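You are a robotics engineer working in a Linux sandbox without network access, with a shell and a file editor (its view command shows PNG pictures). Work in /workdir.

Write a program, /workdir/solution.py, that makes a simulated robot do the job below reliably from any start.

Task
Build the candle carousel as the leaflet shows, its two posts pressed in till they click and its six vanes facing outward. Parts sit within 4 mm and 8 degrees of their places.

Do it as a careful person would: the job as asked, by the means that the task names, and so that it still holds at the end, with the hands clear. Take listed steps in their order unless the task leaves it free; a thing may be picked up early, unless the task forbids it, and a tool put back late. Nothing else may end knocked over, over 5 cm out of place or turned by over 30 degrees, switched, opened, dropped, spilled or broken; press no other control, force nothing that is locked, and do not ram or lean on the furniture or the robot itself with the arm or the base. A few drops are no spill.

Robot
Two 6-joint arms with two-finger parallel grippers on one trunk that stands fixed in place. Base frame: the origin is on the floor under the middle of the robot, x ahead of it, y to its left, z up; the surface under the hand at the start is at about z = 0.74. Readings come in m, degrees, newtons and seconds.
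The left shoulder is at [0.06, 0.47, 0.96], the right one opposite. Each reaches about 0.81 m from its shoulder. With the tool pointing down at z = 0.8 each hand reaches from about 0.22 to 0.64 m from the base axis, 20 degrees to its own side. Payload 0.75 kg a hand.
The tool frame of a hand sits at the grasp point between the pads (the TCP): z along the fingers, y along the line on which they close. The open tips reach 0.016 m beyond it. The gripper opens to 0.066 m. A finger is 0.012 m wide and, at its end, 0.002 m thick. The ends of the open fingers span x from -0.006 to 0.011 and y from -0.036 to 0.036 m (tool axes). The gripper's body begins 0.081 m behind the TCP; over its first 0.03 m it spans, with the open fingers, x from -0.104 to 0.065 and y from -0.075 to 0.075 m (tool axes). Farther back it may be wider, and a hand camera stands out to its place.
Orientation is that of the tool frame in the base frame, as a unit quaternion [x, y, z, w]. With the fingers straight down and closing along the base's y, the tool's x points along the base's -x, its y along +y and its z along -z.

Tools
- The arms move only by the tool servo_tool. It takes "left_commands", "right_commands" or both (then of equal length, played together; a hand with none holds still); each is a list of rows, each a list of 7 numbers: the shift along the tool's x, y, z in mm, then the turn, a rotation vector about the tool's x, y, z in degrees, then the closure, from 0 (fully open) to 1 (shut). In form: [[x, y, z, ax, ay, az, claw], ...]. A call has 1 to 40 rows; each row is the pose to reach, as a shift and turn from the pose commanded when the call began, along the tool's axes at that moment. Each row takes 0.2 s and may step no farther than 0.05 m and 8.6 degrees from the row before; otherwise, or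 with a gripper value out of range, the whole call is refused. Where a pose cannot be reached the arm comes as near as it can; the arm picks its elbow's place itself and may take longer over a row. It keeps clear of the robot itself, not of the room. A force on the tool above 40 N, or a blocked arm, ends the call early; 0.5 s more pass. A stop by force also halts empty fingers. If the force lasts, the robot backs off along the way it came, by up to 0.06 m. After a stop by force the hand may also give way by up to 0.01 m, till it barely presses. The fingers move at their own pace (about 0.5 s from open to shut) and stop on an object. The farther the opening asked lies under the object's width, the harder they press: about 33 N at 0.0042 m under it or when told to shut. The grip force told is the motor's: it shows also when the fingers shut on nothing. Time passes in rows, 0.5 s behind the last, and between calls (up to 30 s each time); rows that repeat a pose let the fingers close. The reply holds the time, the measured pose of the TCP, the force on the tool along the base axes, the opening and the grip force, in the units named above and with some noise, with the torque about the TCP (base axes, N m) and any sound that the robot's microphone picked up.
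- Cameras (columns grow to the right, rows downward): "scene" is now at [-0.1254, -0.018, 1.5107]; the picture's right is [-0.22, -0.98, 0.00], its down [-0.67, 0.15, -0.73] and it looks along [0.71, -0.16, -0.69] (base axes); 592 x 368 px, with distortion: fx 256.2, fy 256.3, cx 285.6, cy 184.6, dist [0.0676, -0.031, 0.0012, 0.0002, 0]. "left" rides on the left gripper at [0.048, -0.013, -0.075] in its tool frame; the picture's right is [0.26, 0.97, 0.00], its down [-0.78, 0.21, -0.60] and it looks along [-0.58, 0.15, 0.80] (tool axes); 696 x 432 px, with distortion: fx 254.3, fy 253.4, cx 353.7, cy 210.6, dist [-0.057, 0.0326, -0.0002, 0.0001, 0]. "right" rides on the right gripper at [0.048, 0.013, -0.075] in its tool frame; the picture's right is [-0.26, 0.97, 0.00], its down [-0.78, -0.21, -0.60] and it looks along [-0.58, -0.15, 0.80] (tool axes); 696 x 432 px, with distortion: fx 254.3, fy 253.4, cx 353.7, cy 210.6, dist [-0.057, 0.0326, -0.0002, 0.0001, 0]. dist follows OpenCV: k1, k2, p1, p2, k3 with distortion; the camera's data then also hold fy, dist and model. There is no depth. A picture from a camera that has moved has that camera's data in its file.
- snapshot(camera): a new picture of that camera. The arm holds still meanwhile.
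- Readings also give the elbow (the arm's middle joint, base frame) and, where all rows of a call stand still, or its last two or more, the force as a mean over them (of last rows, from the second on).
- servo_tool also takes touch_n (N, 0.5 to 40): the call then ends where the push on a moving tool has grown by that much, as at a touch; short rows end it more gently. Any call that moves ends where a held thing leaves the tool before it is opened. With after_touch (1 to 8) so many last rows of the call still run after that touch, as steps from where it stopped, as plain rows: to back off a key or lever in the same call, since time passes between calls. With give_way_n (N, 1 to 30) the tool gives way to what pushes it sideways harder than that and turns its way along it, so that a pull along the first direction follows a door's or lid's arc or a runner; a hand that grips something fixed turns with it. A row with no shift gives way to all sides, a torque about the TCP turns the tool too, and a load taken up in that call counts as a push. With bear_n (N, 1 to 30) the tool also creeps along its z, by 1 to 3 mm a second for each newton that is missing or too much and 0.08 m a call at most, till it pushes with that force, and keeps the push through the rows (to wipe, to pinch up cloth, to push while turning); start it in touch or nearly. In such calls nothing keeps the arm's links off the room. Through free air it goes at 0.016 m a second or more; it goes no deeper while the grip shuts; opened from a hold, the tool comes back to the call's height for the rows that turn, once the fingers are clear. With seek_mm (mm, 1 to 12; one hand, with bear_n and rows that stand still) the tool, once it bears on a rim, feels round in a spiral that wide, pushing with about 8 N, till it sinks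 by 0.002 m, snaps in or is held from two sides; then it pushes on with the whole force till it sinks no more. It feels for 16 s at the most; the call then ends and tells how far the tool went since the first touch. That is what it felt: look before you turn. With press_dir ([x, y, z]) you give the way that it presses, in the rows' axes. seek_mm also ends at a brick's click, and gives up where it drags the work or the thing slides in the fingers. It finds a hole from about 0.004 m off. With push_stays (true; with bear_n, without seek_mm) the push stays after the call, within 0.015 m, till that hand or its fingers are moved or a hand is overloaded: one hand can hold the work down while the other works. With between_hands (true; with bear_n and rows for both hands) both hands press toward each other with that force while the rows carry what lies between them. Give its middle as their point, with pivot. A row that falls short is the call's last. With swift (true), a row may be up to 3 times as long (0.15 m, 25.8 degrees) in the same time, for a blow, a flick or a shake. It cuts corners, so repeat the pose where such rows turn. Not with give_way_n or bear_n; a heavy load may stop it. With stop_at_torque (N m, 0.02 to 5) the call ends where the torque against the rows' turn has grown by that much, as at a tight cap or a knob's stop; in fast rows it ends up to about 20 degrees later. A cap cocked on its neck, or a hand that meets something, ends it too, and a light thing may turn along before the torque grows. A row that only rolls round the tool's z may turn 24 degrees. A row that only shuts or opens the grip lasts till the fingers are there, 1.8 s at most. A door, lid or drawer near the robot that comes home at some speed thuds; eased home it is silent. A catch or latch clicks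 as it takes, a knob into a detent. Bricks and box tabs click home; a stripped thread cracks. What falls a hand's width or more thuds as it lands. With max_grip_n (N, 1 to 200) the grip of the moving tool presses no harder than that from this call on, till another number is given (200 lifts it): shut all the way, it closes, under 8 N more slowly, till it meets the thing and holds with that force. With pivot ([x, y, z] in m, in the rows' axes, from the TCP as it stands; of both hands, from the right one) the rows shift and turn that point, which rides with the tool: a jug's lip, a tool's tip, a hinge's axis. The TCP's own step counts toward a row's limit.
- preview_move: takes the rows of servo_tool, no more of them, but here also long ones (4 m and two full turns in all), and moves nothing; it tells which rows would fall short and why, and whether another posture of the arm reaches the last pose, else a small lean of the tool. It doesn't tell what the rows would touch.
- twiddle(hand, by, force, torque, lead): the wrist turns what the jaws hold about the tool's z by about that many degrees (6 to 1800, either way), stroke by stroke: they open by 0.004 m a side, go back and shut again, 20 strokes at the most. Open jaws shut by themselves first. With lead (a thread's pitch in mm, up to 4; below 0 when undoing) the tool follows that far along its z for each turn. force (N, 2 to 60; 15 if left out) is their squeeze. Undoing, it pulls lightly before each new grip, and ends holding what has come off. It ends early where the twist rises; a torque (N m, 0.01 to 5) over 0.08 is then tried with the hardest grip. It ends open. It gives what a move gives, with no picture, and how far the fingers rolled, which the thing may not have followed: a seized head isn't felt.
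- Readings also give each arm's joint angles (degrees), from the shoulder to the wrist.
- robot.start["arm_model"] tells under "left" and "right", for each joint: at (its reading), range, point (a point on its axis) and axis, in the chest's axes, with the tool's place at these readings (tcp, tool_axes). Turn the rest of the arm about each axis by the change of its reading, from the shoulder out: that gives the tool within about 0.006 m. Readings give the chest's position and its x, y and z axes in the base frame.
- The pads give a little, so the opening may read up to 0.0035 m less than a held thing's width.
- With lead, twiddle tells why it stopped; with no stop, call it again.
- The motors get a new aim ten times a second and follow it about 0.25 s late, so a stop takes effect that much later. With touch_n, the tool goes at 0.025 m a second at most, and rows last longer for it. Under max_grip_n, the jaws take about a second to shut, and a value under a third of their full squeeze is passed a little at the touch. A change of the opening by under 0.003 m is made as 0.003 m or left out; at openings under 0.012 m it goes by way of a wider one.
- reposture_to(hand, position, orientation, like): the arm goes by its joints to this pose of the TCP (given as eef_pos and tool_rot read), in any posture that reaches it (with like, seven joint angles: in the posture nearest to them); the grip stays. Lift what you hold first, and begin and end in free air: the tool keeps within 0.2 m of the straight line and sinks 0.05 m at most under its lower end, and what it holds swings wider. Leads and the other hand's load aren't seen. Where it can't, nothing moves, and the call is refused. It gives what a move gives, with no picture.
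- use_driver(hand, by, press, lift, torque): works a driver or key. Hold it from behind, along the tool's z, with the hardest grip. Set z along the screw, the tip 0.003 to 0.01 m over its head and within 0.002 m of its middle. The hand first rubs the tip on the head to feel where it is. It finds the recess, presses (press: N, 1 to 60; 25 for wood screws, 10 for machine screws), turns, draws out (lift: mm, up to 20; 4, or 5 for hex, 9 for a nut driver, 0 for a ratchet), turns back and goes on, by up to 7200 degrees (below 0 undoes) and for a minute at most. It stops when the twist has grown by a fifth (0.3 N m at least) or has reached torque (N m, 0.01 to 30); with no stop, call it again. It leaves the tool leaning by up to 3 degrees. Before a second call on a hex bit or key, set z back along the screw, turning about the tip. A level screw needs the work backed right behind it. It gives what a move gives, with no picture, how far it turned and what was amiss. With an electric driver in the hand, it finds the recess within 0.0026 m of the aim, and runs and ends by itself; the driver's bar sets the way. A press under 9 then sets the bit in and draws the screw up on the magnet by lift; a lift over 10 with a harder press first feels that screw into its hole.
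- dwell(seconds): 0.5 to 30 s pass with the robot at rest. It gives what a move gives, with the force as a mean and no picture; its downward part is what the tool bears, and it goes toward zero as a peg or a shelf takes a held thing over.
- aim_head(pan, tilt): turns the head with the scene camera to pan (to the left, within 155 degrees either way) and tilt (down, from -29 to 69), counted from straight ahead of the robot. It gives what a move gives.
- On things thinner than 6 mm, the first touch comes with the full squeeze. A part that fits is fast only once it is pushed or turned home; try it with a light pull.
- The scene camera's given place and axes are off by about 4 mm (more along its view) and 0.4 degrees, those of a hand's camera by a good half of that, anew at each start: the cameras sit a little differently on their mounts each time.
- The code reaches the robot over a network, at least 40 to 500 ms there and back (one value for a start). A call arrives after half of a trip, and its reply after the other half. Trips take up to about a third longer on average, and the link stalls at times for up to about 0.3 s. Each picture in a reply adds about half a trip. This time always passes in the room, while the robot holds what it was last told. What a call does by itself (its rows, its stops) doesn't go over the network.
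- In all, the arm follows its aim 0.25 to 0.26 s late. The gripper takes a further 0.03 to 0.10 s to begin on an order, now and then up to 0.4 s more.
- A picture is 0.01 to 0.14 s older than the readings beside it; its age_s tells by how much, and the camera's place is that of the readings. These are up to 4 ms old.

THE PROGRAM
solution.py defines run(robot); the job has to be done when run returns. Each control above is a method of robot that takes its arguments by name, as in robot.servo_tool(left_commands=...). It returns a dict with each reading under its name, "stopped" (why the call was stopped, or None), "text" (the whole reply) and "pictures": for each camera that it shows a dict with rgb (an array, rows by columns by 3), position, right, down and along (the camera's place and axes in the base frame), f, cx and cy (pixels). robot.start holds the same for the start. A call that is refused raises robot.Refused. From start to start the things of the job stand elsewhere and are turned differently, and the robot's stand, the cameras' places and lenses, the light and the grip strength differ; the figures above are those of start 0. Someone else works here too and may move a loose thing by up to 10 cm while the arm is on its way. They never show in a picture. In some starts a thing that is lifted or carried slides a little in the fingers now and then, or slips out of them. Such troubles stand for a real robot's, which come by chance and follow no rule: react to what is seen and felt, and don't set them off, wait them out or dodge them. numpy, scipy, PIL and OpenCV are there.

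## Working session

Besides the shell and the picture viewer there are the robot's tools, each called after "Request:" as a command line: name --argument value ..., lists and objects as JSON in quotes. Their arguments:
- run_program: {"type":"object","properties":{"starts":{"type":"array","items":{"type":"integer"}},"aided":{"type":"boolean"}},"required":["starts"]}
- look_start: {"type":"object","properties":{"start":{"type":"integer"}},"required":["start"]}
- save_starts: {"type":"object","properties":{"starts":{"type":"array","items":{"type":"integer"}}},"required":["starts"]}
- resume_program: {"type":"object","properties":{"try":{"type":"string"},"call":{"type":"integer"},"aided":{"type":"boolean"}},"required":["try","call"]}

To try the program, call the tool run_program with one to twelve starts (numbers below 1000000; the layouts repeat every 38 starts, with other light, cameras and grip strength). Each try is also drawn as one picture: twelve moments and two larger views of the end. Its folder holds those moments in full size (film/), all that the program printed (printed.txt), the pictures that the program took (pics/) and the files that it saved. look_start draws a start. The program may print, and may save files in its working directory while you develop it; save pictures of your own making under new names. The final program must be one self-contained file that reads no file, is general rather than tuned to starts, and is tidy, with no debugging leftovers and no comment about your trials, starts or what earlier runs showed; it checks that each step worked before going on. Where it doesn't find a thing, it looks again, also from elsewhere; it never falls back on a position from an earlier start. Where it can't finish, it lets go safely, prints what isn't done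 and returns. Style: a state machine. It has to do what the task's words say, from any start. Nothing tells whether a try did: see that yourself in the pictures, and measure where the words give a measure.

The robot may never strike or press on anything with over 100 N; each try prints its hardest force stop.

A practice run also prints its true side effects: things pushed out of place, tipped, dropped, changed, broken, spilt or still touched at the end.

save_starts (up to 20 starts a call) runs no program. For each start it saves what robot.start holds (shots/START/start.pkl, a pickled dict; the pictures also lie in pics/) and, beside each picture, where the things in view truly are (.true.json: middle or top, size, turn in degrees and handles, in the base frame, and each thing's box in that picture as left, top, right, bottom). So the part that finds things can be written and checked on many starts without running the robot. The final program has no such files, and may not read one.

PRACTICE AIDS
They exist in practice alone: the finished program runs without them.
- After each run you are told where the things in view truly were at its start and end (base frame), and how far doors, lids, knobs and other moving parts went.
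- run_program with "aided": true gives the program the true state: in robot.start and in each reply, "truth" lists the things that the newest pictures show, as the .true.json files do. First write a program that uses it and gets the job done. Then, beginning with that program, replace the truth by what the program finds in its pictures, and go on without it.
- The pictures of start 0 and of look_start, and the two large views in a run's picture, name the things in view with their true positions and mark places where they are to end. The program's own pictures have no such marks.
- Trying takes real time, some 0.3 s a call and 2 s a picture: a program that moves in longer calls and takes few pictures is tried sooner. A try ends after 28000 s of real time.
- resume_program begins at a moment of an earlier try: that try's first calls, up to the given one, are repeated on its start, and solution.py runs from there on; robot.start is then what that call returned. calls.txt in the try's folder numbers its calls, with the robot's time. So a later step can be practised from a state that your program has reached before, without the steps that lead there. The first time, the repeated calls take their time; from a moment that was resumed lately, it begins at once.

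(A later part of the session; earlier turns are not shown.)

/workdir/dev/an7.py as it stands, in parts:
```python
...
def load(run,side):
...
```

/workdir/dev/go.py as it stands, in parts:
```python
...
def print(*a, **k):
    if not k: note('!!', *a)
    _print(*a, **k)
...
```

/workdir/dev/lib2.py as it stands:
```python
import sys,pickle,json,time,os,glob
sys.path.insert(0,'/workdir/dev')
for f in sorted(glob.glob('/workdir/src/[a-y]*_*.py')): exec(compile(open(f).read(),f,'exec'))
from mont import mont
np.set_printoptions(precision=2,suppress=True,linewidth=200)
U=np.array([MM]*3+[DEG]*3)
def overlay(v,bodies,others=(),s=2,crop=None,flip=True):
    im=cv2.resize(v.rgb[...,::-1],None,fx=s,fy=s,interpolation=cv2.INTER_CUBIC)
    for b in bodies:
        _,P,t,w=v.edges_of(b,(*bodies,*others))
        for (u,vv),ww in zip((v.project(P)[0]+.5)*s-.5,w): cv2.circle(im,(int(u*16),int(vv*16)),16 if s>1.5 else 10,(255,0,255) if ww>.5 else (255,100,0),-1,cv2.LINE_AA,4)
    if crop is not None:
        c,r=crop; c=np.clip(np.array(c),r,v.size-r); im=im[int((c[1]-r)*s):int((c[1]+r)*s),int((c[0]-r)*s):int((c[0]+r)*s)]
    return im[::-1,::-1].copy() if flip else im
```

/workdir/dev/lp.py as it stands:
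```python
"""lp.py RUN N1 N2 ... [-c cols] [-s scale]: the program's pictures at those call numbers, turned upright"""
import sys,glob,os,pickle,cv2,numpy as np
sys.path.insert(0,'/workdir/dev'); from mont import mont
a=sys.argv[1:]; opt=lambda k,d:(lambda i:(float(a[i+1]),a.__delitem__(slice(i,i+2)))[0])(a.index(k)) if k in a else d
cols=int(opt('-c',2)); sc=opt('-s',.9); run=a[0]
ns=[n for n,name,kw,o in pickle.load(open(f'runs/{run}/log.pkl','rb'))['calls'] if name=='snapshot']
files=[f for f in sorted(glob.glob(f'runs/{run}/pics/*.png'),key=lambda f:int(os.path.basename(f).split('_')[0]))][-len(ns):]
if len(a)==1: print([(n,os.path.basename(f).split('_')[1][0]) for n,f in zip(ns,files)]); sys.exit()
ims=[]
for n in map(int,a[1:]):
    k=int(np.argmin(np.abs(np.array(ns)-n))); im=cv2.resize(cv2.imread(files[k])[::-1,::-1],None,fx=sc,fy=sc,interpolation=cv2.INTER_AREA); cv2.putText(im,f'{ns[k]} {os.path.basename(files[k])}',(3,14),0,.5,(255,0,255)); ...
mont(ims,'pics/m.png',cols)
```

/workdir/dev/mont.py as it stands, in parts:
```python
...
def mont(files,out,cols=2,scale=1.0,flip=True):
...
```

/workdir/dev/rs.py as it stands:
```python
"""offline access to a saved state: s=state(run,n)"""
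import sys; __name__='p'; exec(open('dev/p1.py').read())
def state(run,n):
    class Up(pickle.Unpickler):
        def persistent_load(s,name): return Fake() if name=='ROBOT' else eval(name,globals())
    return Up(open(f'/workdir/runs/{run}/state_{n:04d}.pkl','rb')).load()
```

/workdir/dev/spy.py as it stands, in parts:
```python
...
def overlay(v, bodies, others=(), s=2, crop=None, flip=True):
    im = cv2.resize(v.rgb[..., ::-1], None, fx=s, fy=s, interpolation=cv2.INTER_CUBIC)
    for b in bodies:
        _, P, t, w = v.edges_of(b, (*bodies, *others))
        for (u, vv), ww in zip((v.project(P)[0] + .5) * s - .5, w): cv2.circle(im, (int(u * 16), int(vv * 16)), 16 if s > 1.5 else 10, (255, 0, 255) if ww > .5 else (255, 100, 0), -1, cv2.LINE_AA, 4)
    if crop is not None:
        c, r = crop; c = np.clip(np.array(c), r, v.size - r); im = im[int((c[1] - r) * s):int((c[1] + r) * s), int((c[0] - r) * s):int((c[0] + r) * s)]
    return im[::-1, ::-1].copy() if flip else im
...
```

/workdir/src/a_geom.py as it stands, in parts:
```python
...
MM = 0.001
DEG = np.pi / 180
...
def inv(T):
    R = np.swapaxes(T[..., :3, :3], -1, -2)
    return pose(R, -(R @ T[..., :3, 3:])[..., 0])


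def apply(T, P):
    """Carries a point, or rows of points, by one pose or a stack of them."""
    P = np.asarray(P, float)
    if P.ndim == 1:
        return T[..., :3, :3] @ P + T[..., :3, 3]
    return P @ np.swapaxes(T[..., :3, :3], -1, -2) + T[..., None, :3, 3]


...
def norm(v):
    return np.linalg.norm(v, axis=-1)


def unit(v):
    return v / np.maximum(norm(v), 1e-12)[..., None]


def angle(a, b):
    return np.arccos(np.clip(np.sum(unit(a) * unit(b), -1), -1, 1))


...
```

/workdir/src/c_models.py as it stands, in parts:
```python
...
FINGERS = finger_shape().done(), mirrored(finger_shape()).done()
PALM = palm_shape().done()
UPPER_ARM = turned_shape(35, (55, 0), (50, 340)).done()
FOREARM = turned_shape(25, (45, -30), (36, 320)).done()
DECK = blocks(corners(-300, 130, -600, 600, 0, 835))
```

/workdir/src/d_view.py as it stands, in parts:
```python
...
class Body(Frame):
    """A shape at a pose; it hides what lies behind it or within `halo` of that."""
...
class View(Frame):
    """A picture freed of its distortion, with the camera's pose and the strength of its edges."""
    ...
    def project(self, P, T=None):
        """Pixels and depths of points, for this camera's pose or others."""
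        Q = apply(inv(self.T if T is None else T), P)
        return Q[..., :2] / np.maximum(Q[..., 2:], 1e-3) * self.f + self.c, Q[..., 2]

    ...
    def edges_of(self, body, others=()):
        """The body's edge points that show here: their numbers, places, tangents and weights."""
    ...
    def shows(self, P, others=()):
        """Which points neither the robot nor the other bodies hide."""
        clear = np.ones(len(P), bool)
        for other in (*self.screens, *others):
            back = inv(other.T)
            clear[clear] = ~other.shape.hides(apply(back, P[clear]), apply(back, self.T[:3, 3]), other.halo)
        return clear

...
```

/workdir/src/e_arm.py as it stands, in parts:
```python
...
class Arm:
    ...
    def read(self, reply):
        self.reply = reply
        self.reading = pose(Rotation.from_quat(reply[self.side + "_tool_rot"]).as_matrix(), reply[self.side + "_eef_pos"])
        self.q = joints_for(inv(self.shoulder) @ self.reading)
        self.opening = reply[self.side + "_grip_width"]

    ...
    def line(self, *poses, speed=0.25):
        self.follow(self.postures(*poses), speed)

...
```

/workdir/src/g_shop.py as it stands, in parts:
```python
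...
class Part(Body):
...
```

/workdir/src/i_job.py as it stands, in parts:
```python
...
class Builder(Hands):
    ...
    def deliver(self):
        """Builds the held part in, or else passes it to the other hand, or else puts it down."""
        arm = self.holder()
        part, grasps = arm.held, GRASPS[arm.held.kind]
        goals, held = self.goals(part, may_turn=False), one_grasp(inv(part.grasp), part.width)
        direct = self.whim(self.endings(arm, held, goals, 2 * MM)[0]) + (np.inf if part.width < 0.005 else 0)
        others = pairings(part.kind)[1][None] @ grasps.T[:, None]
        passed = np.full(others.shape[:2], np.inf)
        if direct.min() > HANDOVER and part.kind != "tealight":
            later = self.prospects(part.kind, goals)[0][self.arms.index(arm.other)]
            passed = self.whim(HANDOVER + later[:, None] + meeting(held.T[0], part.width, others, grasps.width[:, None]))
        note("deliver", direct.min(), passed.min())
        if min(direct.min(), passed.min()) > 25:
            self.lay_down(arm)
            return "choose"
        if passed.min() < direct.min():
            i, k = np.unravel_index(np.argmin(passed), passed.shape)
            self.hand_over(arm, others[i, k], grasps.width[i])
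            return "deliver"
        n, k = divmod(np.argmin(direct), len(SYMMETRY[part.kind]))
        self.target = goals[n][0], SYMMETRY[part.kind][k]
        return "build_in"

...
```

```bash
cd /workdir; cat > dev/nv.py <<'EOF'
"""nv.py RUN A B [-v]: the notes between the checkpoints of calls A and B, shortened"""
import sys,re
run,a,b=sys.argv[1],int(sys.argv[2]),int(sys.argv[3]); v='-v' in sys.argv; n=0; out=[]
for l in open(f'/workdir/runs/{run}/notes.txt'):
    l=l.rstrip(); m=re.match(r'== (\w+) n=(\d+)',l)
    if m:
        n=int(m[2])
        if a<=n<=b and m[1] not in('choose','deliver','build_in'): out.append(f'\n#{n} {m[1]}:')
        continue
    if not a<=n<b or l.startswith("[('"): continue
    k=l.split()[0] if l.split() else ''
    if not v and k in('at','sees','deliver','meet'): continue
    l=re.sub(r'-?\d+\.\d*(e-?\d+)?',lambda m:('%.2f' if k in('holds','sees') and 0<abs(float(m[0]))<1 else '%.1f')%float(m[0]) if not 0<float(m[0])<.05 or k not in('closed','holds') else '%.0fmm'%(1000*float(m[0])),l)
    l=re.sub(r' +',' ',l).replace('[ ','[').replace(' ]',']').replace('.0 ',' ').replace('.0]',']').replace('-0 ','0 ').replace('-0]','0]')
    g=re.findall(r'\[[^\]]*\]',l)
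    if not v:
        if k=='peck': l=' p'+g[0]+('' if '-3.5 [' in l[:16] else '^')
        elif k=='coax': l=' coax'+g[0]
        elif k=='push': l=' push'+g[0]+g[1]
        elif k=='above': l=' above '+l.split()[1]+' '+''.join(g[1:])
        elif k=='closed': l=' closed '+l.split()[1]
        elif k=='rests': l=' rests'+g[1]+' m'+l.split(']')[1].split('[')[0]+' base'+g[-1]
        elif k=='bear': l=' b'+l.split()[1]+g[0]+g[1].split()[-1]
    out.append(l if k in('peck','coax','push','bear','closed','holds','at') and not v else '\n'+l if k in('!!','press') or v else ' |'+l)
print(''.join(out))
EOF
python dev/nv.py 027_start2 0 9999
```

```text
#4 take_stock:
#43 fetch: |fetch tealight left [0.4 inf 0.3 0.7 0.4 inf 0.6 inf] [-163.9 58.1 -0.1] [0 0 9] [0 0 -1] [0 0 -1] closed 37mm holds 0.79 37mm [-0.96 0.82 9.4] [-0.01 0 -1] | above left [-0.6 0.1 0] p[0.4 -0.1 3]^ p[-1.2 -0.1 -2.2] coax[1.1 -1.3 -4.8] | rests[-57.6 39.6 11.7] m 0.8 33  base[0.1 -0.5 0.1 0 0 0.1] | seated tealight [0.5 -0.5 -0.5 0.1 1.2 14.7]
#70 fetch: |fetch tealight left [1 inf 1 inf 1 inf] [-116.9 311.8 -0.4] [0.2 0 9] [0.2 0 -1] [0 -0.1 -1] closed 37mm holds 0.78 37mm [-0.77 -0.13 8.7] [0.16 -0.05 -0.99] | above left [0.4 -0.7 0] p[-0.9 0.8 2.7]^ p[-0.5 0.6 2.6]^ p[-0.3 -0.2 -0.6] p[0.1 0.6 -4.5] | rests[-57.6 -40.5 12.6] m 0.8 36  base[0 -0.2 0.2 0 0 -0.2] | seated tealight [0.7 0.2 0.4 0.8 -0.2 -29.8]
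#99 fetch: |fetch tealight left [1.4 inf 1.5 inf] [-178.2 270.6 -0.5] [-0.2 -0.2 9.1] [-0.2 -0.2 -0.9] [-0.3 0.2 -0.9] closed 37mm holds 0.73 37mm [-0.97 -1.3 8.4] [-0.23 -0.24 -0.94] | above left [0.1 -0.3 -0.1] p[-0.2 0.3 6]^ p[-0.6 0.7 -0.4] p[-1 0.8 -0.1] p[1.5 0.1 -0.1] p[0 -0.2 -2.8] push[-0.2 0 0.3][0.3 -1 -0.5] | rests[57.1 41 15.6] m 0.8 40  base[-0.4 -0.1 0.3 0 0 0.2] | seated tealight [-0.5 0.2 3.3 -1.3 0.9 134.6]
!! build_in: a tealight does not sit in its place
#136 mend:
#140 fetch: |fetch tealight left [0.9 43.8 1.8 inf] [57.1 41 15.6] [-0.3 -0.1 9.1] [-0.3 -0.1 -0.9] [0.3 -0.2 -0.9] closed 37mm holds 0.75 37mm [-0.86 0.29 10] [-0.36 -0.09 -0.93] | above left [-0.2 -0.5 -0.1] p[1 -0.3 5.4]^ p[-1.7 1.8 0]^ p[0.3 1.4 -4.1] | rests[58.1 42.3 12.5] m 0.8 36  base[-0.1 -0.5 0 0 0 0.1] | seated tealight [0.2 2 0.5 0.2 0 119.2]
#169 fetch: |fetch tealight left [2.1 inf] [103.9 362.5 -3.1] [-0.5 -0.1 9.1] [-0.5 -0.1 -0.9] [-0.1 -0.8 -0.6] closed 37mm holds 0.70 37mm [-1.4 40mm 9.8] [-0.53 -0.13 -0.84] | above left [0.4 0.3 -0.1] p[-0.4 2 1.2]^ p[-1.6 -1.6 1.7]^ p[1.1 0.7 -0.6] p[1.6 -0.4 -0.3] p[3.6 -2.6 0.7] p[0.7 0.5 -1.7] coax[0.5 0.8 -4.1] | rests[57 -39.5 12.4] m 0.8 36  base[-1.6 1.2 0.1 0 0 -0.3] | seated tealight [0.6 0.3 0.3 -0.7 0 135.3]
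#207 fetch: |fetch post left [0 inf 0 inf] [100 319.7 3.9] [0 0 79] [0 0 -1] [0 0 -1] closed 14mm holds 0.64 14mm [0.52 -0.40 78.5] [0 10mm -1] | above right [-2.4 1.2 -0.1] p[0.5 1.2 -0.2]^ p[1 0.2 1.9]^ p[-0.2 0.1 -4.4] push[-0.6 0.8 1.6][0.7 0.3 0.3] | rests[-2.6 72.9 6.8] m 0.7 227  base[-2.6 0.9 0.1 0 0 -0.2] | seated post [-0.2 0 1.4 -0.2 0.2 -30]
#251 click:
press left 0 [0.1 0 -1]
!! click: a post is not where it was
#255 mend: | [260] servo_tool: stopped in row 10 (left hand): the held thing left the tool; the commanded pose is now the measured one
!! mend: the left arm was stopped: stopped in row 10 (left hand): the held thing left the tool; the commanded pose is now the measured one
#260 mend:
#263 fetch: |fetch post left [0.1 inf] [100.6 270.2 3.7] [0 0 29] [0 0 -1] [0 0 -1]
!! fetch: a post is not where it was
#276 mend:
#279 seek:
#288 fetch: |fetch post left [0.1 inf] [100.3 269.8 4.1] [0 0 29] [0 0 -1] [0 0 -1]
!! fetch: a post is not where it was
#300 mend:
#303 seek:
#312 fetch: |fetch post left [0.2 inf] [99.9 270 4.2] [0 0 79] [0 0 -1] [0 0 -1] closed 14mm holds 0.68 14mm [-0.53 -0.15 78] [10mm 0 -1] | above right [-2.1 1.5 0.1] p[-2.2 3.4 4.4]^ p[-0.2 1.3 2.6]^ p[0.1 -0.4 -3.9] push[0.5 -0.4 2.5][0 -0.1 -0.2] | rests[-1.4 72.2 7.2] m 0.6 209  base[-2.1 1.3 0.2 0 0 0] | seated post [0.7 -1.1 1.7 -0.3 -0.5 -60]
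#347 click:
press left 0 [0.1 0 -1]
!! click: a post is not where it was
#351 mend: | [355] servo_tool: stopped in row 10 (left hand): the held thing left the tool; the commanded pose is now the measured one
!! mend: the left arm was stopped: stopped in row 10 (left hand): the held thing left the tool; the commanded pose is now the measured one
#355 mend:
#358 seek:
#367 fetch: |fetch post left [4.6 4.8] [-126.2 -116 8.7] [5.9 0 59] [1 0 -0.2] [-0.1 -0.2 -1] closed 14mm holds 0.67 14mm [5.7 0.22 57.7] [0.98 0 -0.18] holds 0.69 14mm [5.4 30mm 57.7] [0.98 0 -0.17] closed 14mm holds 0.69 14mm [-3.8 0.24 78.4] [-0.35 -0.01 -0.94] | above left [-2 1.1 -0.1] p[-2.7 0.7 0.6]^ p[-1.2 -0.5 1.6]^ p[1.4 4.4 1] p[-0.4 0.4 -0.9] coax[-0.1 0.5 -7.7] push[-0.2 0.8 0.3][0.7 -0.2 0.2] | rests[-2 -70.5 6] m 0.7 233  base[-2 0.8 0.3 0 0 0] | seated post [0 0.7 0.5 0.2 0 -149.7]
#429 click:
press right 0.4 [-0.4 -0.1 -0.9] b6[1.9 1.6 0.9]1.9] b13[1.7 2.6 1]9.2] b20[1.9 2.9 1]16] b26[1.7 2.9 0.9]17.9] b31[1.2 1.4 0.6]28.9] b34[0.6 1.9 0.6]31.9] | rests[-1.4 -69.8 5.9] m 0.8 107  base[-1.7 1.4 0.1 0 0 0.1]
!! click: a post did not click
#458 mend:
#461 click:
press right 0.4 [-0.3 -0.1 -1] b6[1.9 0.7 0.6]0.3] b13[1.1 0.1 0.2]11.4] b20[0.6 0 0.2]16.2] b26[0.6 0.1 0.1]23.5] b31[0.5 0.1 0.1]25.2] b34[0.1 0.2 0]31.5] | rests[-1.2 -69.5 5.8] m 0.8 118  base[-1.8 1.4 0.1 0 0 -0.1]
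!! click: a post did not click
#480 mend:
#483 click:
press right 0.4 [-0.4 -0.1 -0.9] b6[2.2 2.1 1.1]1] b13[1.2 1.4 0.5]11.7] b20[1.4 1.9 0.4]13.5] b26[1 1.8 0.3]22.1] b31[1 1.8 0.1]28.7] b34[1.1 1.9 0.1]29] | rests[-1.1 -69.4 6.1] m 0.8 87  base[-1.8 1.6 0.1 0 0 -0.1]
!! click: a post did not click
#513 mend:
#517 click:
press right 0.5 [-0.3 -0.2 -0.9] b6[0.2 0.9 0]2.1] b13[-0.1 1.1 -0.2]7.3] b20[-0.3 1.3 -0.4]17.1] b26[-0.5 1.4 -0.3]21.6] b31[-0.7 1 -0.4]27.1] b34[-0.6 1.1 -0.6]35.7] | rests[-1.4 -69.6 6.6] m 0.8 93  base[-1.7 1.5 0.1 0 0 -0.1]
!! click: a post did not click
#538 mend:
#543 click:
press left 0.7 [0 0.5 -0.8] b6[1.4 -0.8 1.2]1.3] b13[2.4 0.4 1]9.3] b20[1.8 1.4 0.9]13.9] b26[1.3 1.4 0.6]23.6] b31[1.1 1.3 0.5]27.3] b34[0.8 0.8 0.1]31.9] | rests[-1.2 -71.1 6.9] m 0.8 66  base[-1.8 2.1 0 0 0 -0.3]
!! click: a post did not click
#565 mend:
#568 click:
press left 0.9 [0.1 0.5 -0.8] | rests[-0.8 -72.4 6.5] m 0.8 91  base[-2 2.2 0 0 0 -0.1]
!! click: a post did not click
#587 mend: |peak MB 328
```

```bash
cd /workdir; cat > /tmp/a.py <<'EOF'
import pickle,glob
for r in sorted(glob.glob('runs/027_*')):
    L=pickle.load(open(r+'/log.pkl','rb'))['calls']
    print(r,[(n,name[:4],l[7:60]) for n,name,kw,o in L for l in o['text'].split('\n') if 'heard' in l])
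EOF
python /tmp/a.py; python dev/lp.py 027_start2 | cut -c1-2000 | tr -d " '" | tr ')' ' ' | tr -d '(' | cut -c500-1200
```

```text
runs/027_start0 [(257, 'serv', 'snap'), (324, 'serv', 'snap')]
runs/027_start10 [(331, 'serv', 'snap'), (410, 'serv', 'snap')]
runs/027_start19 [(239, 'serv', 'snap'), (330, 'serv', 'snap')]
runs/027_start2 []
runs/027_start31 [(530, 'serv', 'snap'), (589, 'serv', 'snap')]
runs/027_start9 []
1,l ,276,l ,282,l ,284,l ,286,l ,288,l ,291,l ,295,l ,300,l ,306,l ,308,l ,310,l ,312,l ,315,l ,319,l ,322,l ,329,r ,330,l ,337,r ,338,l ,341,r ,342,l ,346,l ,347,r ,351,l ,361,l ,363,l ,365,l ,367,l ,370,l ,374,l ,377,l ,380,l ,383,r ,387,r ,392,l ,393,r ,401,l ,402,r ,405,l ,406,r ,412,l ,413,r ,416,l ,417,r ,420,l ,421,r ,424,l ,425,r ,428,r ,429,l ,433,r ,438,r ,445,r ,458,r ,464,r ,468,r ,480,r ,486,r ,490,r ,495,r ,500,r ,513,r ,520,r ,524,r ,538,r ,547,l ,552,l ,565,l ,571,l ,576,l ,582,l ,587,l ]
```

```bash
cd /workdir; python dev/lp.py 027_start2 276 319 374 392 429 445 -c 2 -s 1
```

```text
(no output)
```

View /workdir/pics/m.png

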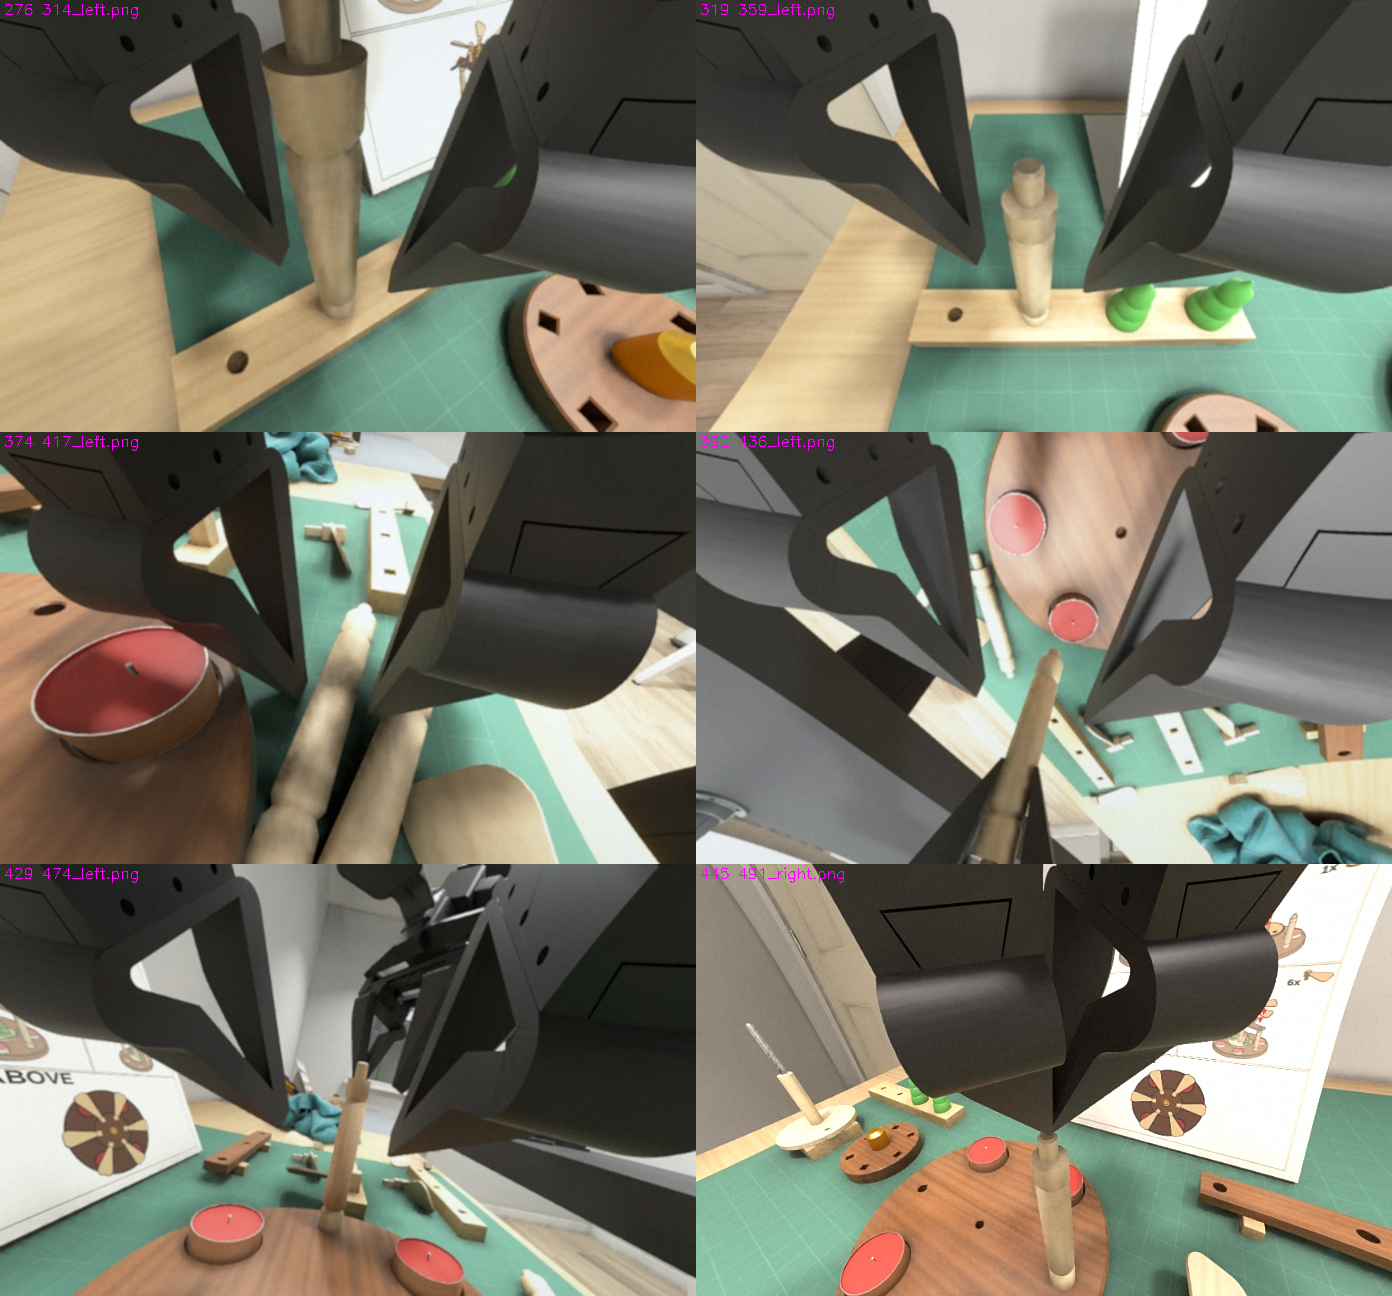

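```bash
cd /workdir; python dev/nv.py 027_start10 40 9999
```

```text
#43 fetch: |fetch tealight right [2.5 0.9 2.8 0.3 2.5 0.5 2.5 inf] [-160 -37.4 -0.3] [0 0 9] [0 0 -1] [0 0 -1] closed 37mm holds 0.77 37mm [0.74 0.79 9.8] [20mm 20mm -1] | above right [-0.5 0 0] p[-3.8 -1 3.2]^ p[-1.7 -2.7 1.5]^ p[0.4 0.1 -3.7] | rests[-58.7 40.5 13.8] m 0.8 37  base[-0.4 0 0 0 0 0] | seated tealight [-0.2 -0.2 1.8 1.5 -0.9 -14.9]
#69 fetch: |fetch tealight right [40 0.9 40 0.5 40.3 inf] [-164.4 184.3 0] [0.1 0.1 9] [0.1 0.1 -1] [0.1 0.1 -1] closed 37mm holds 0.66 37mm [0.54 0.78 9.8] [0.09 0.16 -0.98] | above right [-0.3 -0.2 0.1] p[0.3 -0.5 3.2]^ p[0.9 0.3 -1.9] coax[1.8 0.2 -3.2] push[2.9 1.4 2.9][2.2 -4 -0.1] push[4.6 2.2 2.5][3.8 -6.5 0] push[5.6 2.9 2.2][4.8 -7.9 -0.1] | rests[66.2 -36.7 14.5] m 0.8 36  base[1.4 -0.2 0 0 0 0.8] | seated tealight [6.2 3.4 2.5 5.8 -9.5 -30.3]
!! build_in: a tealight does not sit in its place
#110 mend:
#113 fetch: |fetch tealight right [40.1 1.2 inf 0.4 40.5 inf] [66.2 -36.7 14.5] [0 0 9] [0 0 -1] [0.2 0.1 -1] closed 37mm holds 0.67 37mm [2 1.6 9.3] [20mm 0 -1] | above right [1.3 0.1 0.6] p[1.3 -2.4 2.3]^ p[0.1 0.7 6.1]^ p[1.4 3.3 1.2] p[0 -0.2 -2.8] push[-0.2 0.2 1][-0.8 2 0.3] | rests[59.2 -39.3 14.7] m 0.8 36  base[1.2 0.1 0 0 0 0.6] | seated tealight [-0.6 0.6 2.7 -0.2 -0.8 -15.1]
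#148 fetch: |fetch tealight right [40 0.9 40.3 inf] [-73.3 213 -0.2] [0.2 0.3 9.1] [0.2 0.3 -0.9] [0.2 0.2 -0.9] closed 36mm holds 0.75 36mm [0.65 1.1 8.6] [0.17 0.29 -0.94] | above right [1.8 0.2 0.6] p[2.4 -1.2 4]^ p[1.7 -0.3 5]^ p[-0.4 0.3 -1.7] coax[-0.2 -0.1 -3.9] | rests[58.9 42.1 11.9] m 0.8 35  base[1.2 0.5 -0.1 0 0 0.7] | seated tealight [0.1 0.2 0 1.1 2.2 -30.5]
#178 fetch: |fetch tealight left [40.3 inf] [-116.9 353.4 -5.3] [1.4 0.4 7.4] [0.5 0.1 -0.9] [0.1 -0.1 -1]
!! fetch: a tealight is not where it was
#182 mend:
#185 seek:
#194 fetch: |fetch tealight left [40.3 inf] [-119.2 350.7 -0.1] [1.3 0.8 7.4] [0.4 0.2 -0.9] [-0.2 0 -1] closed 37mm holds 0.74 37mm [1.1 0.96 7] [0.45 0.25 -0.86] holds 0.82 37mm [1.5 1.2 6] [0.44 0.25 -0.86] | [208] servo_tool: left hand out of reach, approached as far as the arm can: row 5 (row 5: the arm would meet the robot's body; short by 0 m and 0 degrees) | rests[-153.8 159.9 2.4] m 0.8 40  base[1.3 0.2 0 0 0 0.7]
#219 fetch: |fetch tealight right [40 0.5] [-153.8 159.9 2.4] [0 0 9] [0 0 -1] [0 0 -1] closed 37mm holds 0.68 37mm [-2 -1.6 9.5] [30mm 10mm -1] | above right [0.8 0.2 0.8] p[-1.2 -0.5 2.5]^ p[-0.9 -0.1 2.9]^ p[0.4 -0.3 -3.1] push[0.4 -0.3 0][0.3 -0.8 -0.3] | rests[-56.1 -41 11.4] m 0.8 33  base[0.7 0.1 0.2 0 0 0.8] | seated tealight [0.7 0.4 -0.7 1.3 -1.7 -0.1]
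#247 fetch: |fetch post left [0.7 inf 0.8 inf] [101 270.1 3.1] [3.7 -1 100.4] [0.6 -0.2 -0.8] [0.6 -0.2 -0.8] closed 14mm holds 0.69 14mm [3.5 -1.2 99] [0.61 -0.15 -0.78] | above right [0.7 0.5 1.3] p[1 -0.9 5.2]^ p[1.3 -4.4 9.5]^ p[7.3 -2.4 3.9] p[1.6 -0.8 -9.5] | rests[-0.4 72.5 7.9] m 0.7 229  base[0.5 0.6 0.2 0 0 1.4] | seated post [0.9 -0.1 2.4 -0.5 -0.4 -45.7]
#293 click:
press right 0.2 [0 0.3 -1] | rests[0.7 73 8.3] m 0.8 116  base[0.8 0.1 0 0 0 1.2]
!! click: a post did not click
#307 mend:
#310 click:
press right 0.2 [0.1 0.3 -1] b6[-0.9 0.3 -0.2]1.8] b13[-0.9 -1.2 -0.4]8.4] | [331] servo_tool: heard: snap b20[-1 -1.7 -1.9]18.2] | rests[0.4 72.4 7.8] m 0.8 118  base[0.5 -0.2 -0.1 0 0 1.4]
#336 fetch: |fetch post left [4.5 inf] [100.7 320.4 3.6] [1.8 -1 99.4] [0.3 -0.2 -0.9] [0.3 -0.2 -0.9] closed 15mm holds 0.67 15mm [2.5 -1.8 98.1] [0.29 -0.17 -0.94] holds 0.74 15mm [2.5 -1.8 98.3] [0.29 -0.16 -0.94] closed 14mm holds 0.72 14mm [-3.9 3.6 58.7] [-0.62 0.61 -0.50] | above left [1 -0.1 1.5] p[0.1 0.5 2.9]^ p[-1 0.4 -2.4] coax[-1.3 0.6 -6.8] push[-1 0.9 1.7][0.5 0.5 0.5] | rests[1.7 -71 7.5] m 0.7 178  base[1 -0.1 0.3 0 0 1.7] | seated post [-1.4 1.1 1.9 0.5 0.6 -29.7]
#396 click:
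press right 0 [0 0 -1] b6[-0.6 -0.9 0.4]3.8] b13[-0.2 -0.6 0.5]4] b20[-0.9 0.2 0.3]14.4] | [410] servo_tool: heard: snap b26[-1 -1 -0.6]21.8] | rests[2.5 -71.8 7.2] m 0.7 86  base[0.8 -0.2 0.1 0 0 0.8]
#414 fetch: |fetch rotor left [5.4 inf] [189.4 310.1 -0.4] [1.3 -5 47] [0.2 -0.8 -0.5] [0.3 -0.8 -0.5] closed 13mm holds 0.49 13mm [1.9 -6 49.2] [0.22 -0.83 -0.52] holds 0.45 13mm [1.8 -6.1 50] [0.22 -0.83 -0.51] closed 13mm holds 0.44 13mm [1.1 0.63 84] [0 0.64 -0.77] | above left [0.7 -0.1 0.8] p[4.7 1.2 7]^ p[-2.9 0.1 1.8]^ p[-1.3 1.7 -3.1] push[2.9 2.7 6.8][1.4 0.7 0.4] push[7.2 3.7 6.9][3.1 -0.2 0.5] push[7.4 3.5 7.2][2.8 -0.2 1.4] push[0.7 1.1 7.4][1.7 3.4 4.1] | rests[3.6 -0.2 10.2] m 0.5 280  base[3.5 -0.2 -0.1 0 0 -0.1] | seated rotor [0 -0.1 7.2 2.5 4.7 -176.2]
!! build_in: a rotor does not sit in its place
#487 mend:
#492 fetch: |fetch rotor right [10.7 0.2] [3.6 -0.2 10.2] [0 0 79] [0 0 -1] [-0.1 0 -1] closed 13mm holds 0.59 13mm [-0.29 0.85 79.4] [10mm -0.01 -1] | above left [4 -0.4 0.1] p[-0.8 0.3 4]^ p[0.3 -0.3 -3.4] push[0.4 0 3][0.1 -0.5 0.7] push[0.1 -0.2 0.8][-0.2 -0.4 0.4] | rests[4.7 -0.5 4] m 0.7 329  base[4.3 -0.2 0 0 0 -0.1] | seated rotor [-0.3 -0.4 1 0.2 0.2 179.2]
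#531 fetch: |fetch tree left [6.3 inf 6.5 inf] [99.2 165 4.5] [3.7 -1 33.8] [0.7 -0.2 -0.6] [0.7 -0.2 -0.7] |revolve rotor 60 1 right rotor 0.1 [0 0 79] [0 0 -1] closed 13mm | turned 60 -38.1
#545 fetch: |fetch tree left [2.6 inf 2.8 inf] [99.2 165 4.5] [3.7 -1 33.8] [0.7 -0.2 -0.6] [0.7 -0.2 -0.7] closed 15mm holds 0.65 15mm [4.3 -1.6 36] [0.70 -0.17 -0.69] | above right [4.2 -0.6 0][0.6 1.2 -37.4] p[1.2 -1.7 3.2]^ p[0.5 1.1 -0.7]^ p[-0.7 -2.1 -0.8] coax[-2 -3.5 -1.4] coax[-2 -3.7 -1] p[-0.1 -4.1 -1.3] coax[-0.6 -5 -1.4] coax[1.4 -2.2 -1.7] p[1.4 -0.1 -2.6] push[-0.2 -2.5 3.8][-2.1 -0.6 0.5] push[-0.8 -2.7 4.1][0.8 1.4 0.5] push[2.3 -2.5 11.8][3.2 1.5 -2.3] push[-1.9 0 4.6][4.9 3.2 0.2] | rests[-21 20.1 26.4] m 0.3 132  base[4.2 -0.8 0.2 0 0 0.1]
!! build_in: a tree did not stay where it was put
#637 mend:
#641 fetch: |fetch tree left [3 inf] [100 215.1 5.8] [3.8 0 33.8] [0.8 0 -0.6] [0.8 0 -0.7] closed 15mm holds 0.67 15mm [3.7 -0.57 33.6] [0.72 20mm -0.69] | above right [4.2 -0.8 0][-3.3 1.1 -27.6] p[-0.1 2.5 0.4]^ p[1.3 -0.4 3]^ p[-3.8 -7.5 0.4]
!! build_in: the left arm is at the end of its reach
#673 mend: holds 0.66 15mm [3.1 -0.53 34.1] [0.77 20mm -0.64] | above right [4.3 -0.7 0][-3.7 0.6 -37.4] p[1.9 -0.2 7.6]^ p[0 -1 5.7]^ p[2.6 -2.8 3.4] p[-8.2 -8.4 0.5] | [704] servo_tool: stopped in row 4 (left hand): the held thing left the tool; the commanded pose is now the measured one
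!! build_in: the left arm was stopped: stopped in row 4 (left hand): the held thing left the tool; the commanded pose is now the measured one
#704 mend: holds 0.28 0 [3.1 -0.64 33.4] [0.76 20mm -0.65]
!! mend: a tree slipped from the fingers
#710 mend:
#716 seek:
#726 fetch: |fetch tree right [inf 9.1] [-35.8 -28.2 43.8] [0.9 0 17.9] [0.2 0 1] [0.5 -0.6 -0.6] closed 22mm holds 0.69 22mm [0.92 0.17 17.2] [0.17 10mm 0.98] holds 0.61 22mm [-0.14 0.05 16.8] [0.12 -0.01 0.99] closed 12mm holds 0.67 12mm [-2.9 -0.08 35.6] [-0.77 0 -0.64] | above right [4.4 -0.7 0.1][-4.1 1.8 -64.7] p[-0.8 1.4 2.4]^ p[0.6 0 2.1]^ p[-0.9 0.1 0.4] p[-0.3 0.3 0.8] p[-1.4 -0.8 0.6] p[-1.5 4.4 0.8] p[0.3 1.4 0.7] p[0.2 1.6 0.7] p[-1.7 2.1 0.6] p[2.3 2 0.6] p[-1.8 0.2 0.5] p[3 4 0.5] p[-0.2 0.7 0.6] p[-1.2 -0.1 0.4]
!! build_in: the left arm is at the end of its reach
#820 mend: holds 0.64 11mm [-1.4 -0.33 38.2] [-0.92 0 -0.40] holds 0.76 11mm [-1.5 -0.42 38.1] [-0.92 0 -0.38] closed 22mm holds 0.78 22mm [0.12 -0.75 17.3] [0.13 -0.13 0.98] holds 0.68 22mm [0.21 -0.71 17.7] [0.12 -0.12 0.99] closed 12mm holds 0.68 12mm [5.3 10mm 34.6] [0.78 0 -0.62] | above right [4.3 -0.7 -0.1][-1.4 3.2 -51.3] p[0.1 -0.9 7.6]^ p[-0.3 -0.2 0.7] p[-2.9 1.9 1.6] p[-3.2 0.7 1.7] p[-2.3 0.3 1.4] p[-2.3 1.2 1.5]
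!! build_in: the left arm is at the end of its reach
#901 mend: |peak MB 326
```

```bash
cd /workdir; cat dev/z1.py | head -20; cat > dev/ov.py <<'EOF'
"""ov.py RUN KIND N1 N2..: crops round the nearest part of a kind, raw and with the program's estimate (after that picture)"""
exec(open('dev/rs.py').read())
def shots(run):
    L=pickle.load(open(f'runs/{run}/log.pkl','rb')); ns=[n for n,name,kw,o in L['calls'] if name=='snapshot']
    files=sorted(glob.glob(f'runs/{run}/pics/*.png'),key=lambda f:int(os.path.basename(f).split('_')[0]))[-len(ns):]
    return L['shots'],dict(zip(ns,files))
def view_of(run,n,cache={}):
    if run not in cache: cache[run]=shots(run)
    S,F=cache[run]; s=S[n]; meta=json.load(open(F[n][:-4]+'.json')) if os.path.exists(F[n][:-4]+'.json') else {}
    first=json.load(open(sorted(glob.glob(f"runs/{run}/pics/*_{s['side']}.json"))[0])); pic={**first,**meta,'rgb':cv2.imread(F[n])[...,::-1]}
    v=View(pic,s['T']); v.screens=[Body([*FINGERS,PALM,UPPER_ARM,FOREARM,DECK][k],T,halo=h) for k,T,h in s['screens']]; v.n=n
    later=[m for m in sorted(S) if m>n+1]; v.before=s['parts']; v.after=S[later[0]]['parts'] if later else s['parts']; v.info=s
    return v
def crop(v,part,others=(),size=230,marks=True):
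    c,d=v.project(apply(part.T,part.shape.middle)); r=int(np.clip(1.15*part.shape.radius*v.f[0]/d,20,200))
    return cv2.resize(overlay(v,[part] if marks else [],others,s=size/2/r,crop=(c,r)),(size,size))
if sys.argv[0].endswith('ov.py'):
    run,kind=sys.argv[1:3]; ims=[]
    for n in map(int,sys.argv[3:]):
        v=view_of(run,n); p=Part(kind,min((T for k,T in v.before if k==kind),key=lambda T:norm(T[:3,3]-v.T[:3,3])))
        ims+=[crop(v,p,marks=False),crop(v,p)]; cv2.putText(ims[-1],str(n),(3,14),0,.5,(255,0,255))
    mont(ims,'pics/m.png',6)
EOF
python dev/lp.py 027_start10 | tr -d " '(" | tr ')' ' ' | grep -o '\b5[4-9][0-9],.\|6[0-7][0-9],.' | tr '\n' ' '; grep -h 'little tree' -A12 shots/10/pics/000_left.true.json | tr -d ' \n' | cut -c1-400
```

```text
exec(open('dev/lib2.py').read())
def load_pic(f):
    j=json.load(open(f.replace('.png','.json'))); j['rgb']=cv2.imread(f)[...,::-1].copy(); return j
def run_views(run):
    L=pickle.load(open(f'runs/{run}/log.pkl','rb')); S=L['shots']
    files=[f for f in sorted(glob.glob(f'runs/{run}/pics/*.png'),key=lambda f:int(os.path.basename(f).split('_')[0])) if not os.path.basename(f).startswith('000') and 'scene' not in f]
    out={}
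    for f,(n,s) in zip(files,sorted(S.items())):
        assert s['side'] in f
        v=View(load_pic(f),s['T']); v.screens=[Body([*FINGERS,PALM,UPPER_ARM,FOREARM,DECK][i],T,halo=h) for i,T,h in s['screens']]; v.info=s; v.n=n; out[n]=v
    return out
if __name__=='__main__':
    V=run_views('012_start36'); ims=[]
    for n,kind,z in [(79,'post',.008),(83,'post',.008),(83,'post',.12),(186,'rotor',.008),(188,'rotor',.008),(190,'rotor',.008)]:
        v=V[n]; T=max([T for k,T in v.info['parts'] if k==kind],key=lambda T:T[2,3]); c=v.project(apply(T,Z*z))[0]
        c=np.clip(c,50,v.size-50).astype(int); ims.append(cv2.resize(v.rgb[c[1]-50:c[1]+50,c[0]-50:c[0]+50,::-1],None,fx=4.6,fy=4.6,interpolation=cv2.INTER_CUBIC)[::-1,::-1])
    mont(ims,'pics/m.png',3)
545,r 549,l 554,l 560,l 563,l 571,r 572,l 579,r 580,l 584,r 585,l 589,r 590,l 594,r 595,l 598,r 599,l 602,r 603,l 606,r 607,l 611,r 612,l 615,r 616,l 620,r 621,l 625,r 626,l 630,r 631,l 636,l 637,r 645,l 650,l 653,l 660,r 661,l 664,r 665,l 672,r 673,l 678,l {"time_s":0.0,"things":[{"name":"redtealight","centre":[0.361,0.196,0.756],"size":[0.038,0.038,0.016],"yaw":130.0,"tilt":30,"foot_top_z":[0.736,0.776]},{"name":"redtealight","centre":[0.316,0.026,0.757],"size":[0.038,0.038,0.016],"yaw":136.0,"tilt":0,"foot_top_z":[0.749,0.765]},{"name":"redtealight","centre":[0.407,0.055,0.757],"size":[0.038,0.038,0.016],"yaw":-48.0,"tilt":0,"foot_top_z":[0.749,0.
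```

```bash
cd /workdir; OMP_NUM_THREADS=1 python dev/ov.py 027_start10 tree 549 554 563 571 572 579 630 636 637; python - <<'EOF'
import json
for x in json.load(open('/workdir/shots/10/pics/000_left.true.json'))['things']:
    if 'tree' in x['name'] or 'post' in x['name']: print(x['name'],x['centre'],x['size'],x['foot_top_z'])
EOF
```

```text
little tree [0.58, 0.057, 0.784] [0.024, 0.024, 0.052] [0.758, 0.81]
little tree [0.58, 0.007, 0.784] [0.024, 0.024, 0.052] [0.758, 0.81]
carousel post [0.58, 0.162, 0.817] [0.016, 0.016, 0.129] [0.753, 0.882]
```

View /workdir/pics/m.png

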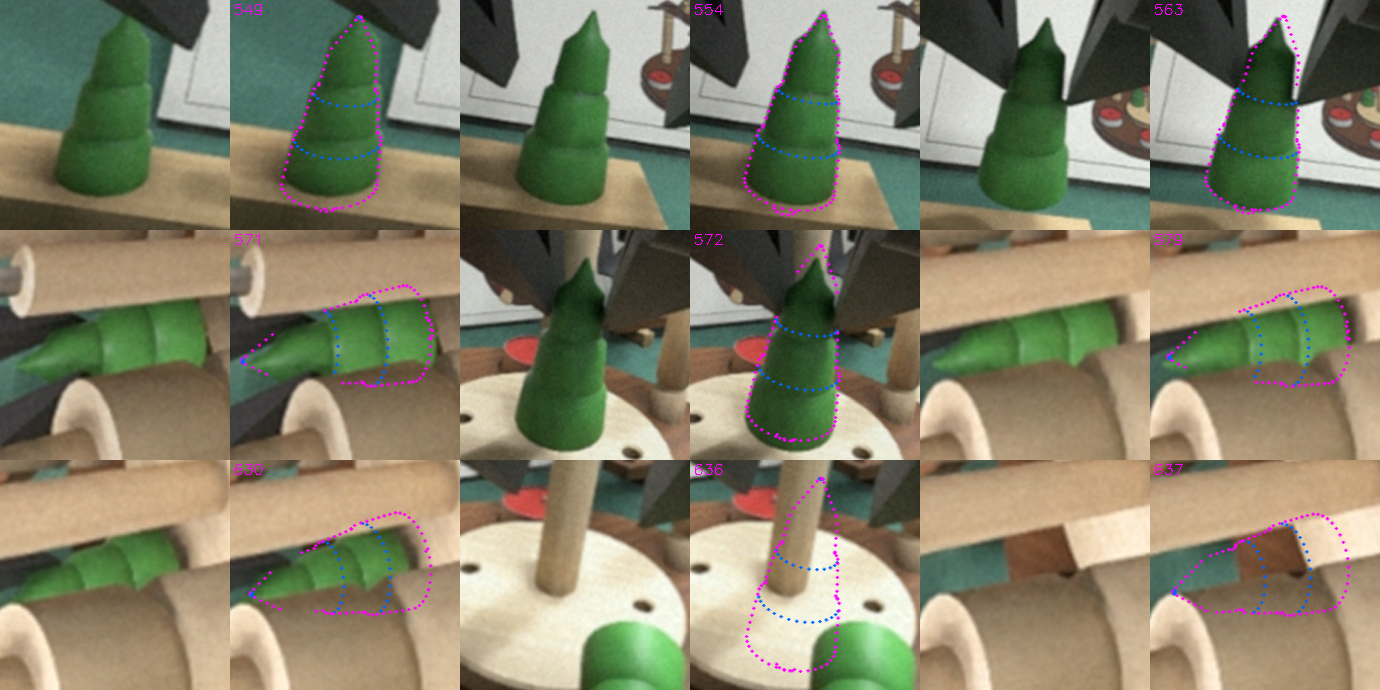

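```bash
cd /workdir; cat > /tmp/a.py <<'EOF'
import sys; sys.argv=['x']; exec(open('dev/ov.py').read())
cands=[]
for run in ('027_start0','027_start10','027_start19','027_start31'):
    S,F=shots(run)
    for n,s in S.items():
        later=[m for m in sorted(S) if m>n+1]
        for k,T in (S[later[0]]['parts'] if later else []):
            if k=='tree' and any(k2=='tree' and norm(T2[:3,3]-T[:3,3])<.004 for k2,T2 in s['parts']):
                d=s['T'][:3,3]-apply(T,Z*.02); c=apply(inv(s['T']),apply(T,Z*.02))
                if c[2]>0 and abs(c[0]/c[2])<1 and abs(c[1]/c[2])<.6 and abs(unit(d)@T[:3,2])<.45 and norm(d)<.13: cands.append((norm(d),run,n,T))
ims=[]; last=None
for d,run,n,T in sorted(cands,key=lambda c:(c[1],c[2])):
    if last and last[0]==run and n-last[1]<12: continue
    v=view_of(run,n); P=apply(T,np.array([[x,0,z] for x in(-10,10) for z in(3,10,25)])*MM)
    if v.shows(P,[Part(k,T2) for k,T2 in v.before if k!='tree']).mean()<.6: continue
    last=run,n; side=unit(np.cross(T[:3,2],v.T[:3,3]-T[:3,3])); r,z=np.meshgrid(np.arange(-16,16,.2),np.arange(56,-4,-.2))
    uv=v.project((T[:3,3]+r[...,None]*MM*side+z[...,None]*MM*T[:3,2]).reshape(-1,3))[0].reshape(*r.shape,2).astype(np.float32)
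    im=cv2.remap(v.rgb[...,::-1],uv,None,cv2.INTER_CUBIC); im=np.clip(im*1.3,0,255).astype(np.uint8)
    P=v.edges_of(Part('tree',T))[1]; e=v.T[:3,3]; nrm=np.cross(side,T[:3,2]); t=((T[:3,3]-e)@nrm)/((P-e)@nrm); Q=e+(P-e)*t[:,None]-T[:3,3]
    for a,b in zip(Q@side/MM,Q@T[:3,2]/MM): im[int(np.clip((56-b)*5,0,299)),int(np.clip((a+16)*5,0,159))]=(255,0,255)
    cv2.putText(im,f'{run[9:]}/{n}',(2,10),0,.35,(0,0,255)); ims.append(im)
print(len(ims)); mont(ims[:16],'pics/m.png',8)
EOF
OMP_NUM_THREADS=1 python /tmp/a.py
```

```text
4
```

View /workdir/pics/m.png

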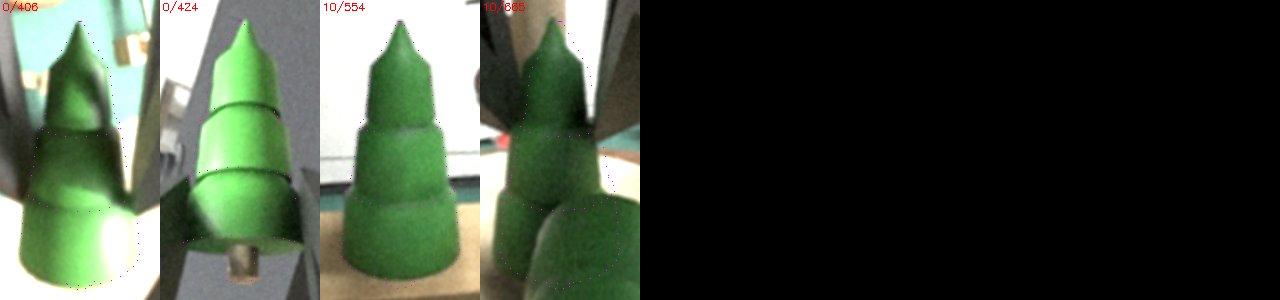

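```bash
cd /workdir; python - <<'EOF'
s=open('/tmp/a.py').read()
s=s.replace("np.arange(-16,16,.2),np.arange(56,-4,-.2)","np.arange(-14,14,1/12),np.arange(54,-2,-1/12)").replace("<.45 and norm(d)<.13","<.4 and norm(d)<.16").replace("n-last[1]<12","n-last[1]<3")
i=s.index("    for a,b in zip(Q@side"); j=s.index("    cv2.putText")
s=s[:i]+"""    for a,b in zip(Q@side/MM,Q@T[:3,2]/MM): cv2.circle(im,(int((a+14)*12),int((54-b)*12)),1,(255,0,255),-1)
    for zz in range(0,54,5): cv2.line(im,(0,(54-zz)*12),(14,(54-zz)*12),(0,0,255)); cv2.line(im,(160,(54-zz)*12),(176,(54-zz)*12),(0,0,255)); cv2.putText(im,str(zz),(16,(54-zz)*12+4),0,.35,(0,0,255))
    cv2.putText(im,'el %.0f d %.0f'%(90-angle(e-apply(T,Z*.025),T[:3,2])/DEG,d/MM),(200,10),0,.4,(0,0,255))
"""+s[j:]
s=s.replace("mont(ims[:16],'pics/m.png',8)","mont(ims[:4],'pics/m.png',4)")
open('/tmp/a.py','w').write(s)
EOF
OMP_NUM_THREADS=1 python /tmp/a.py
```

```text
7
```

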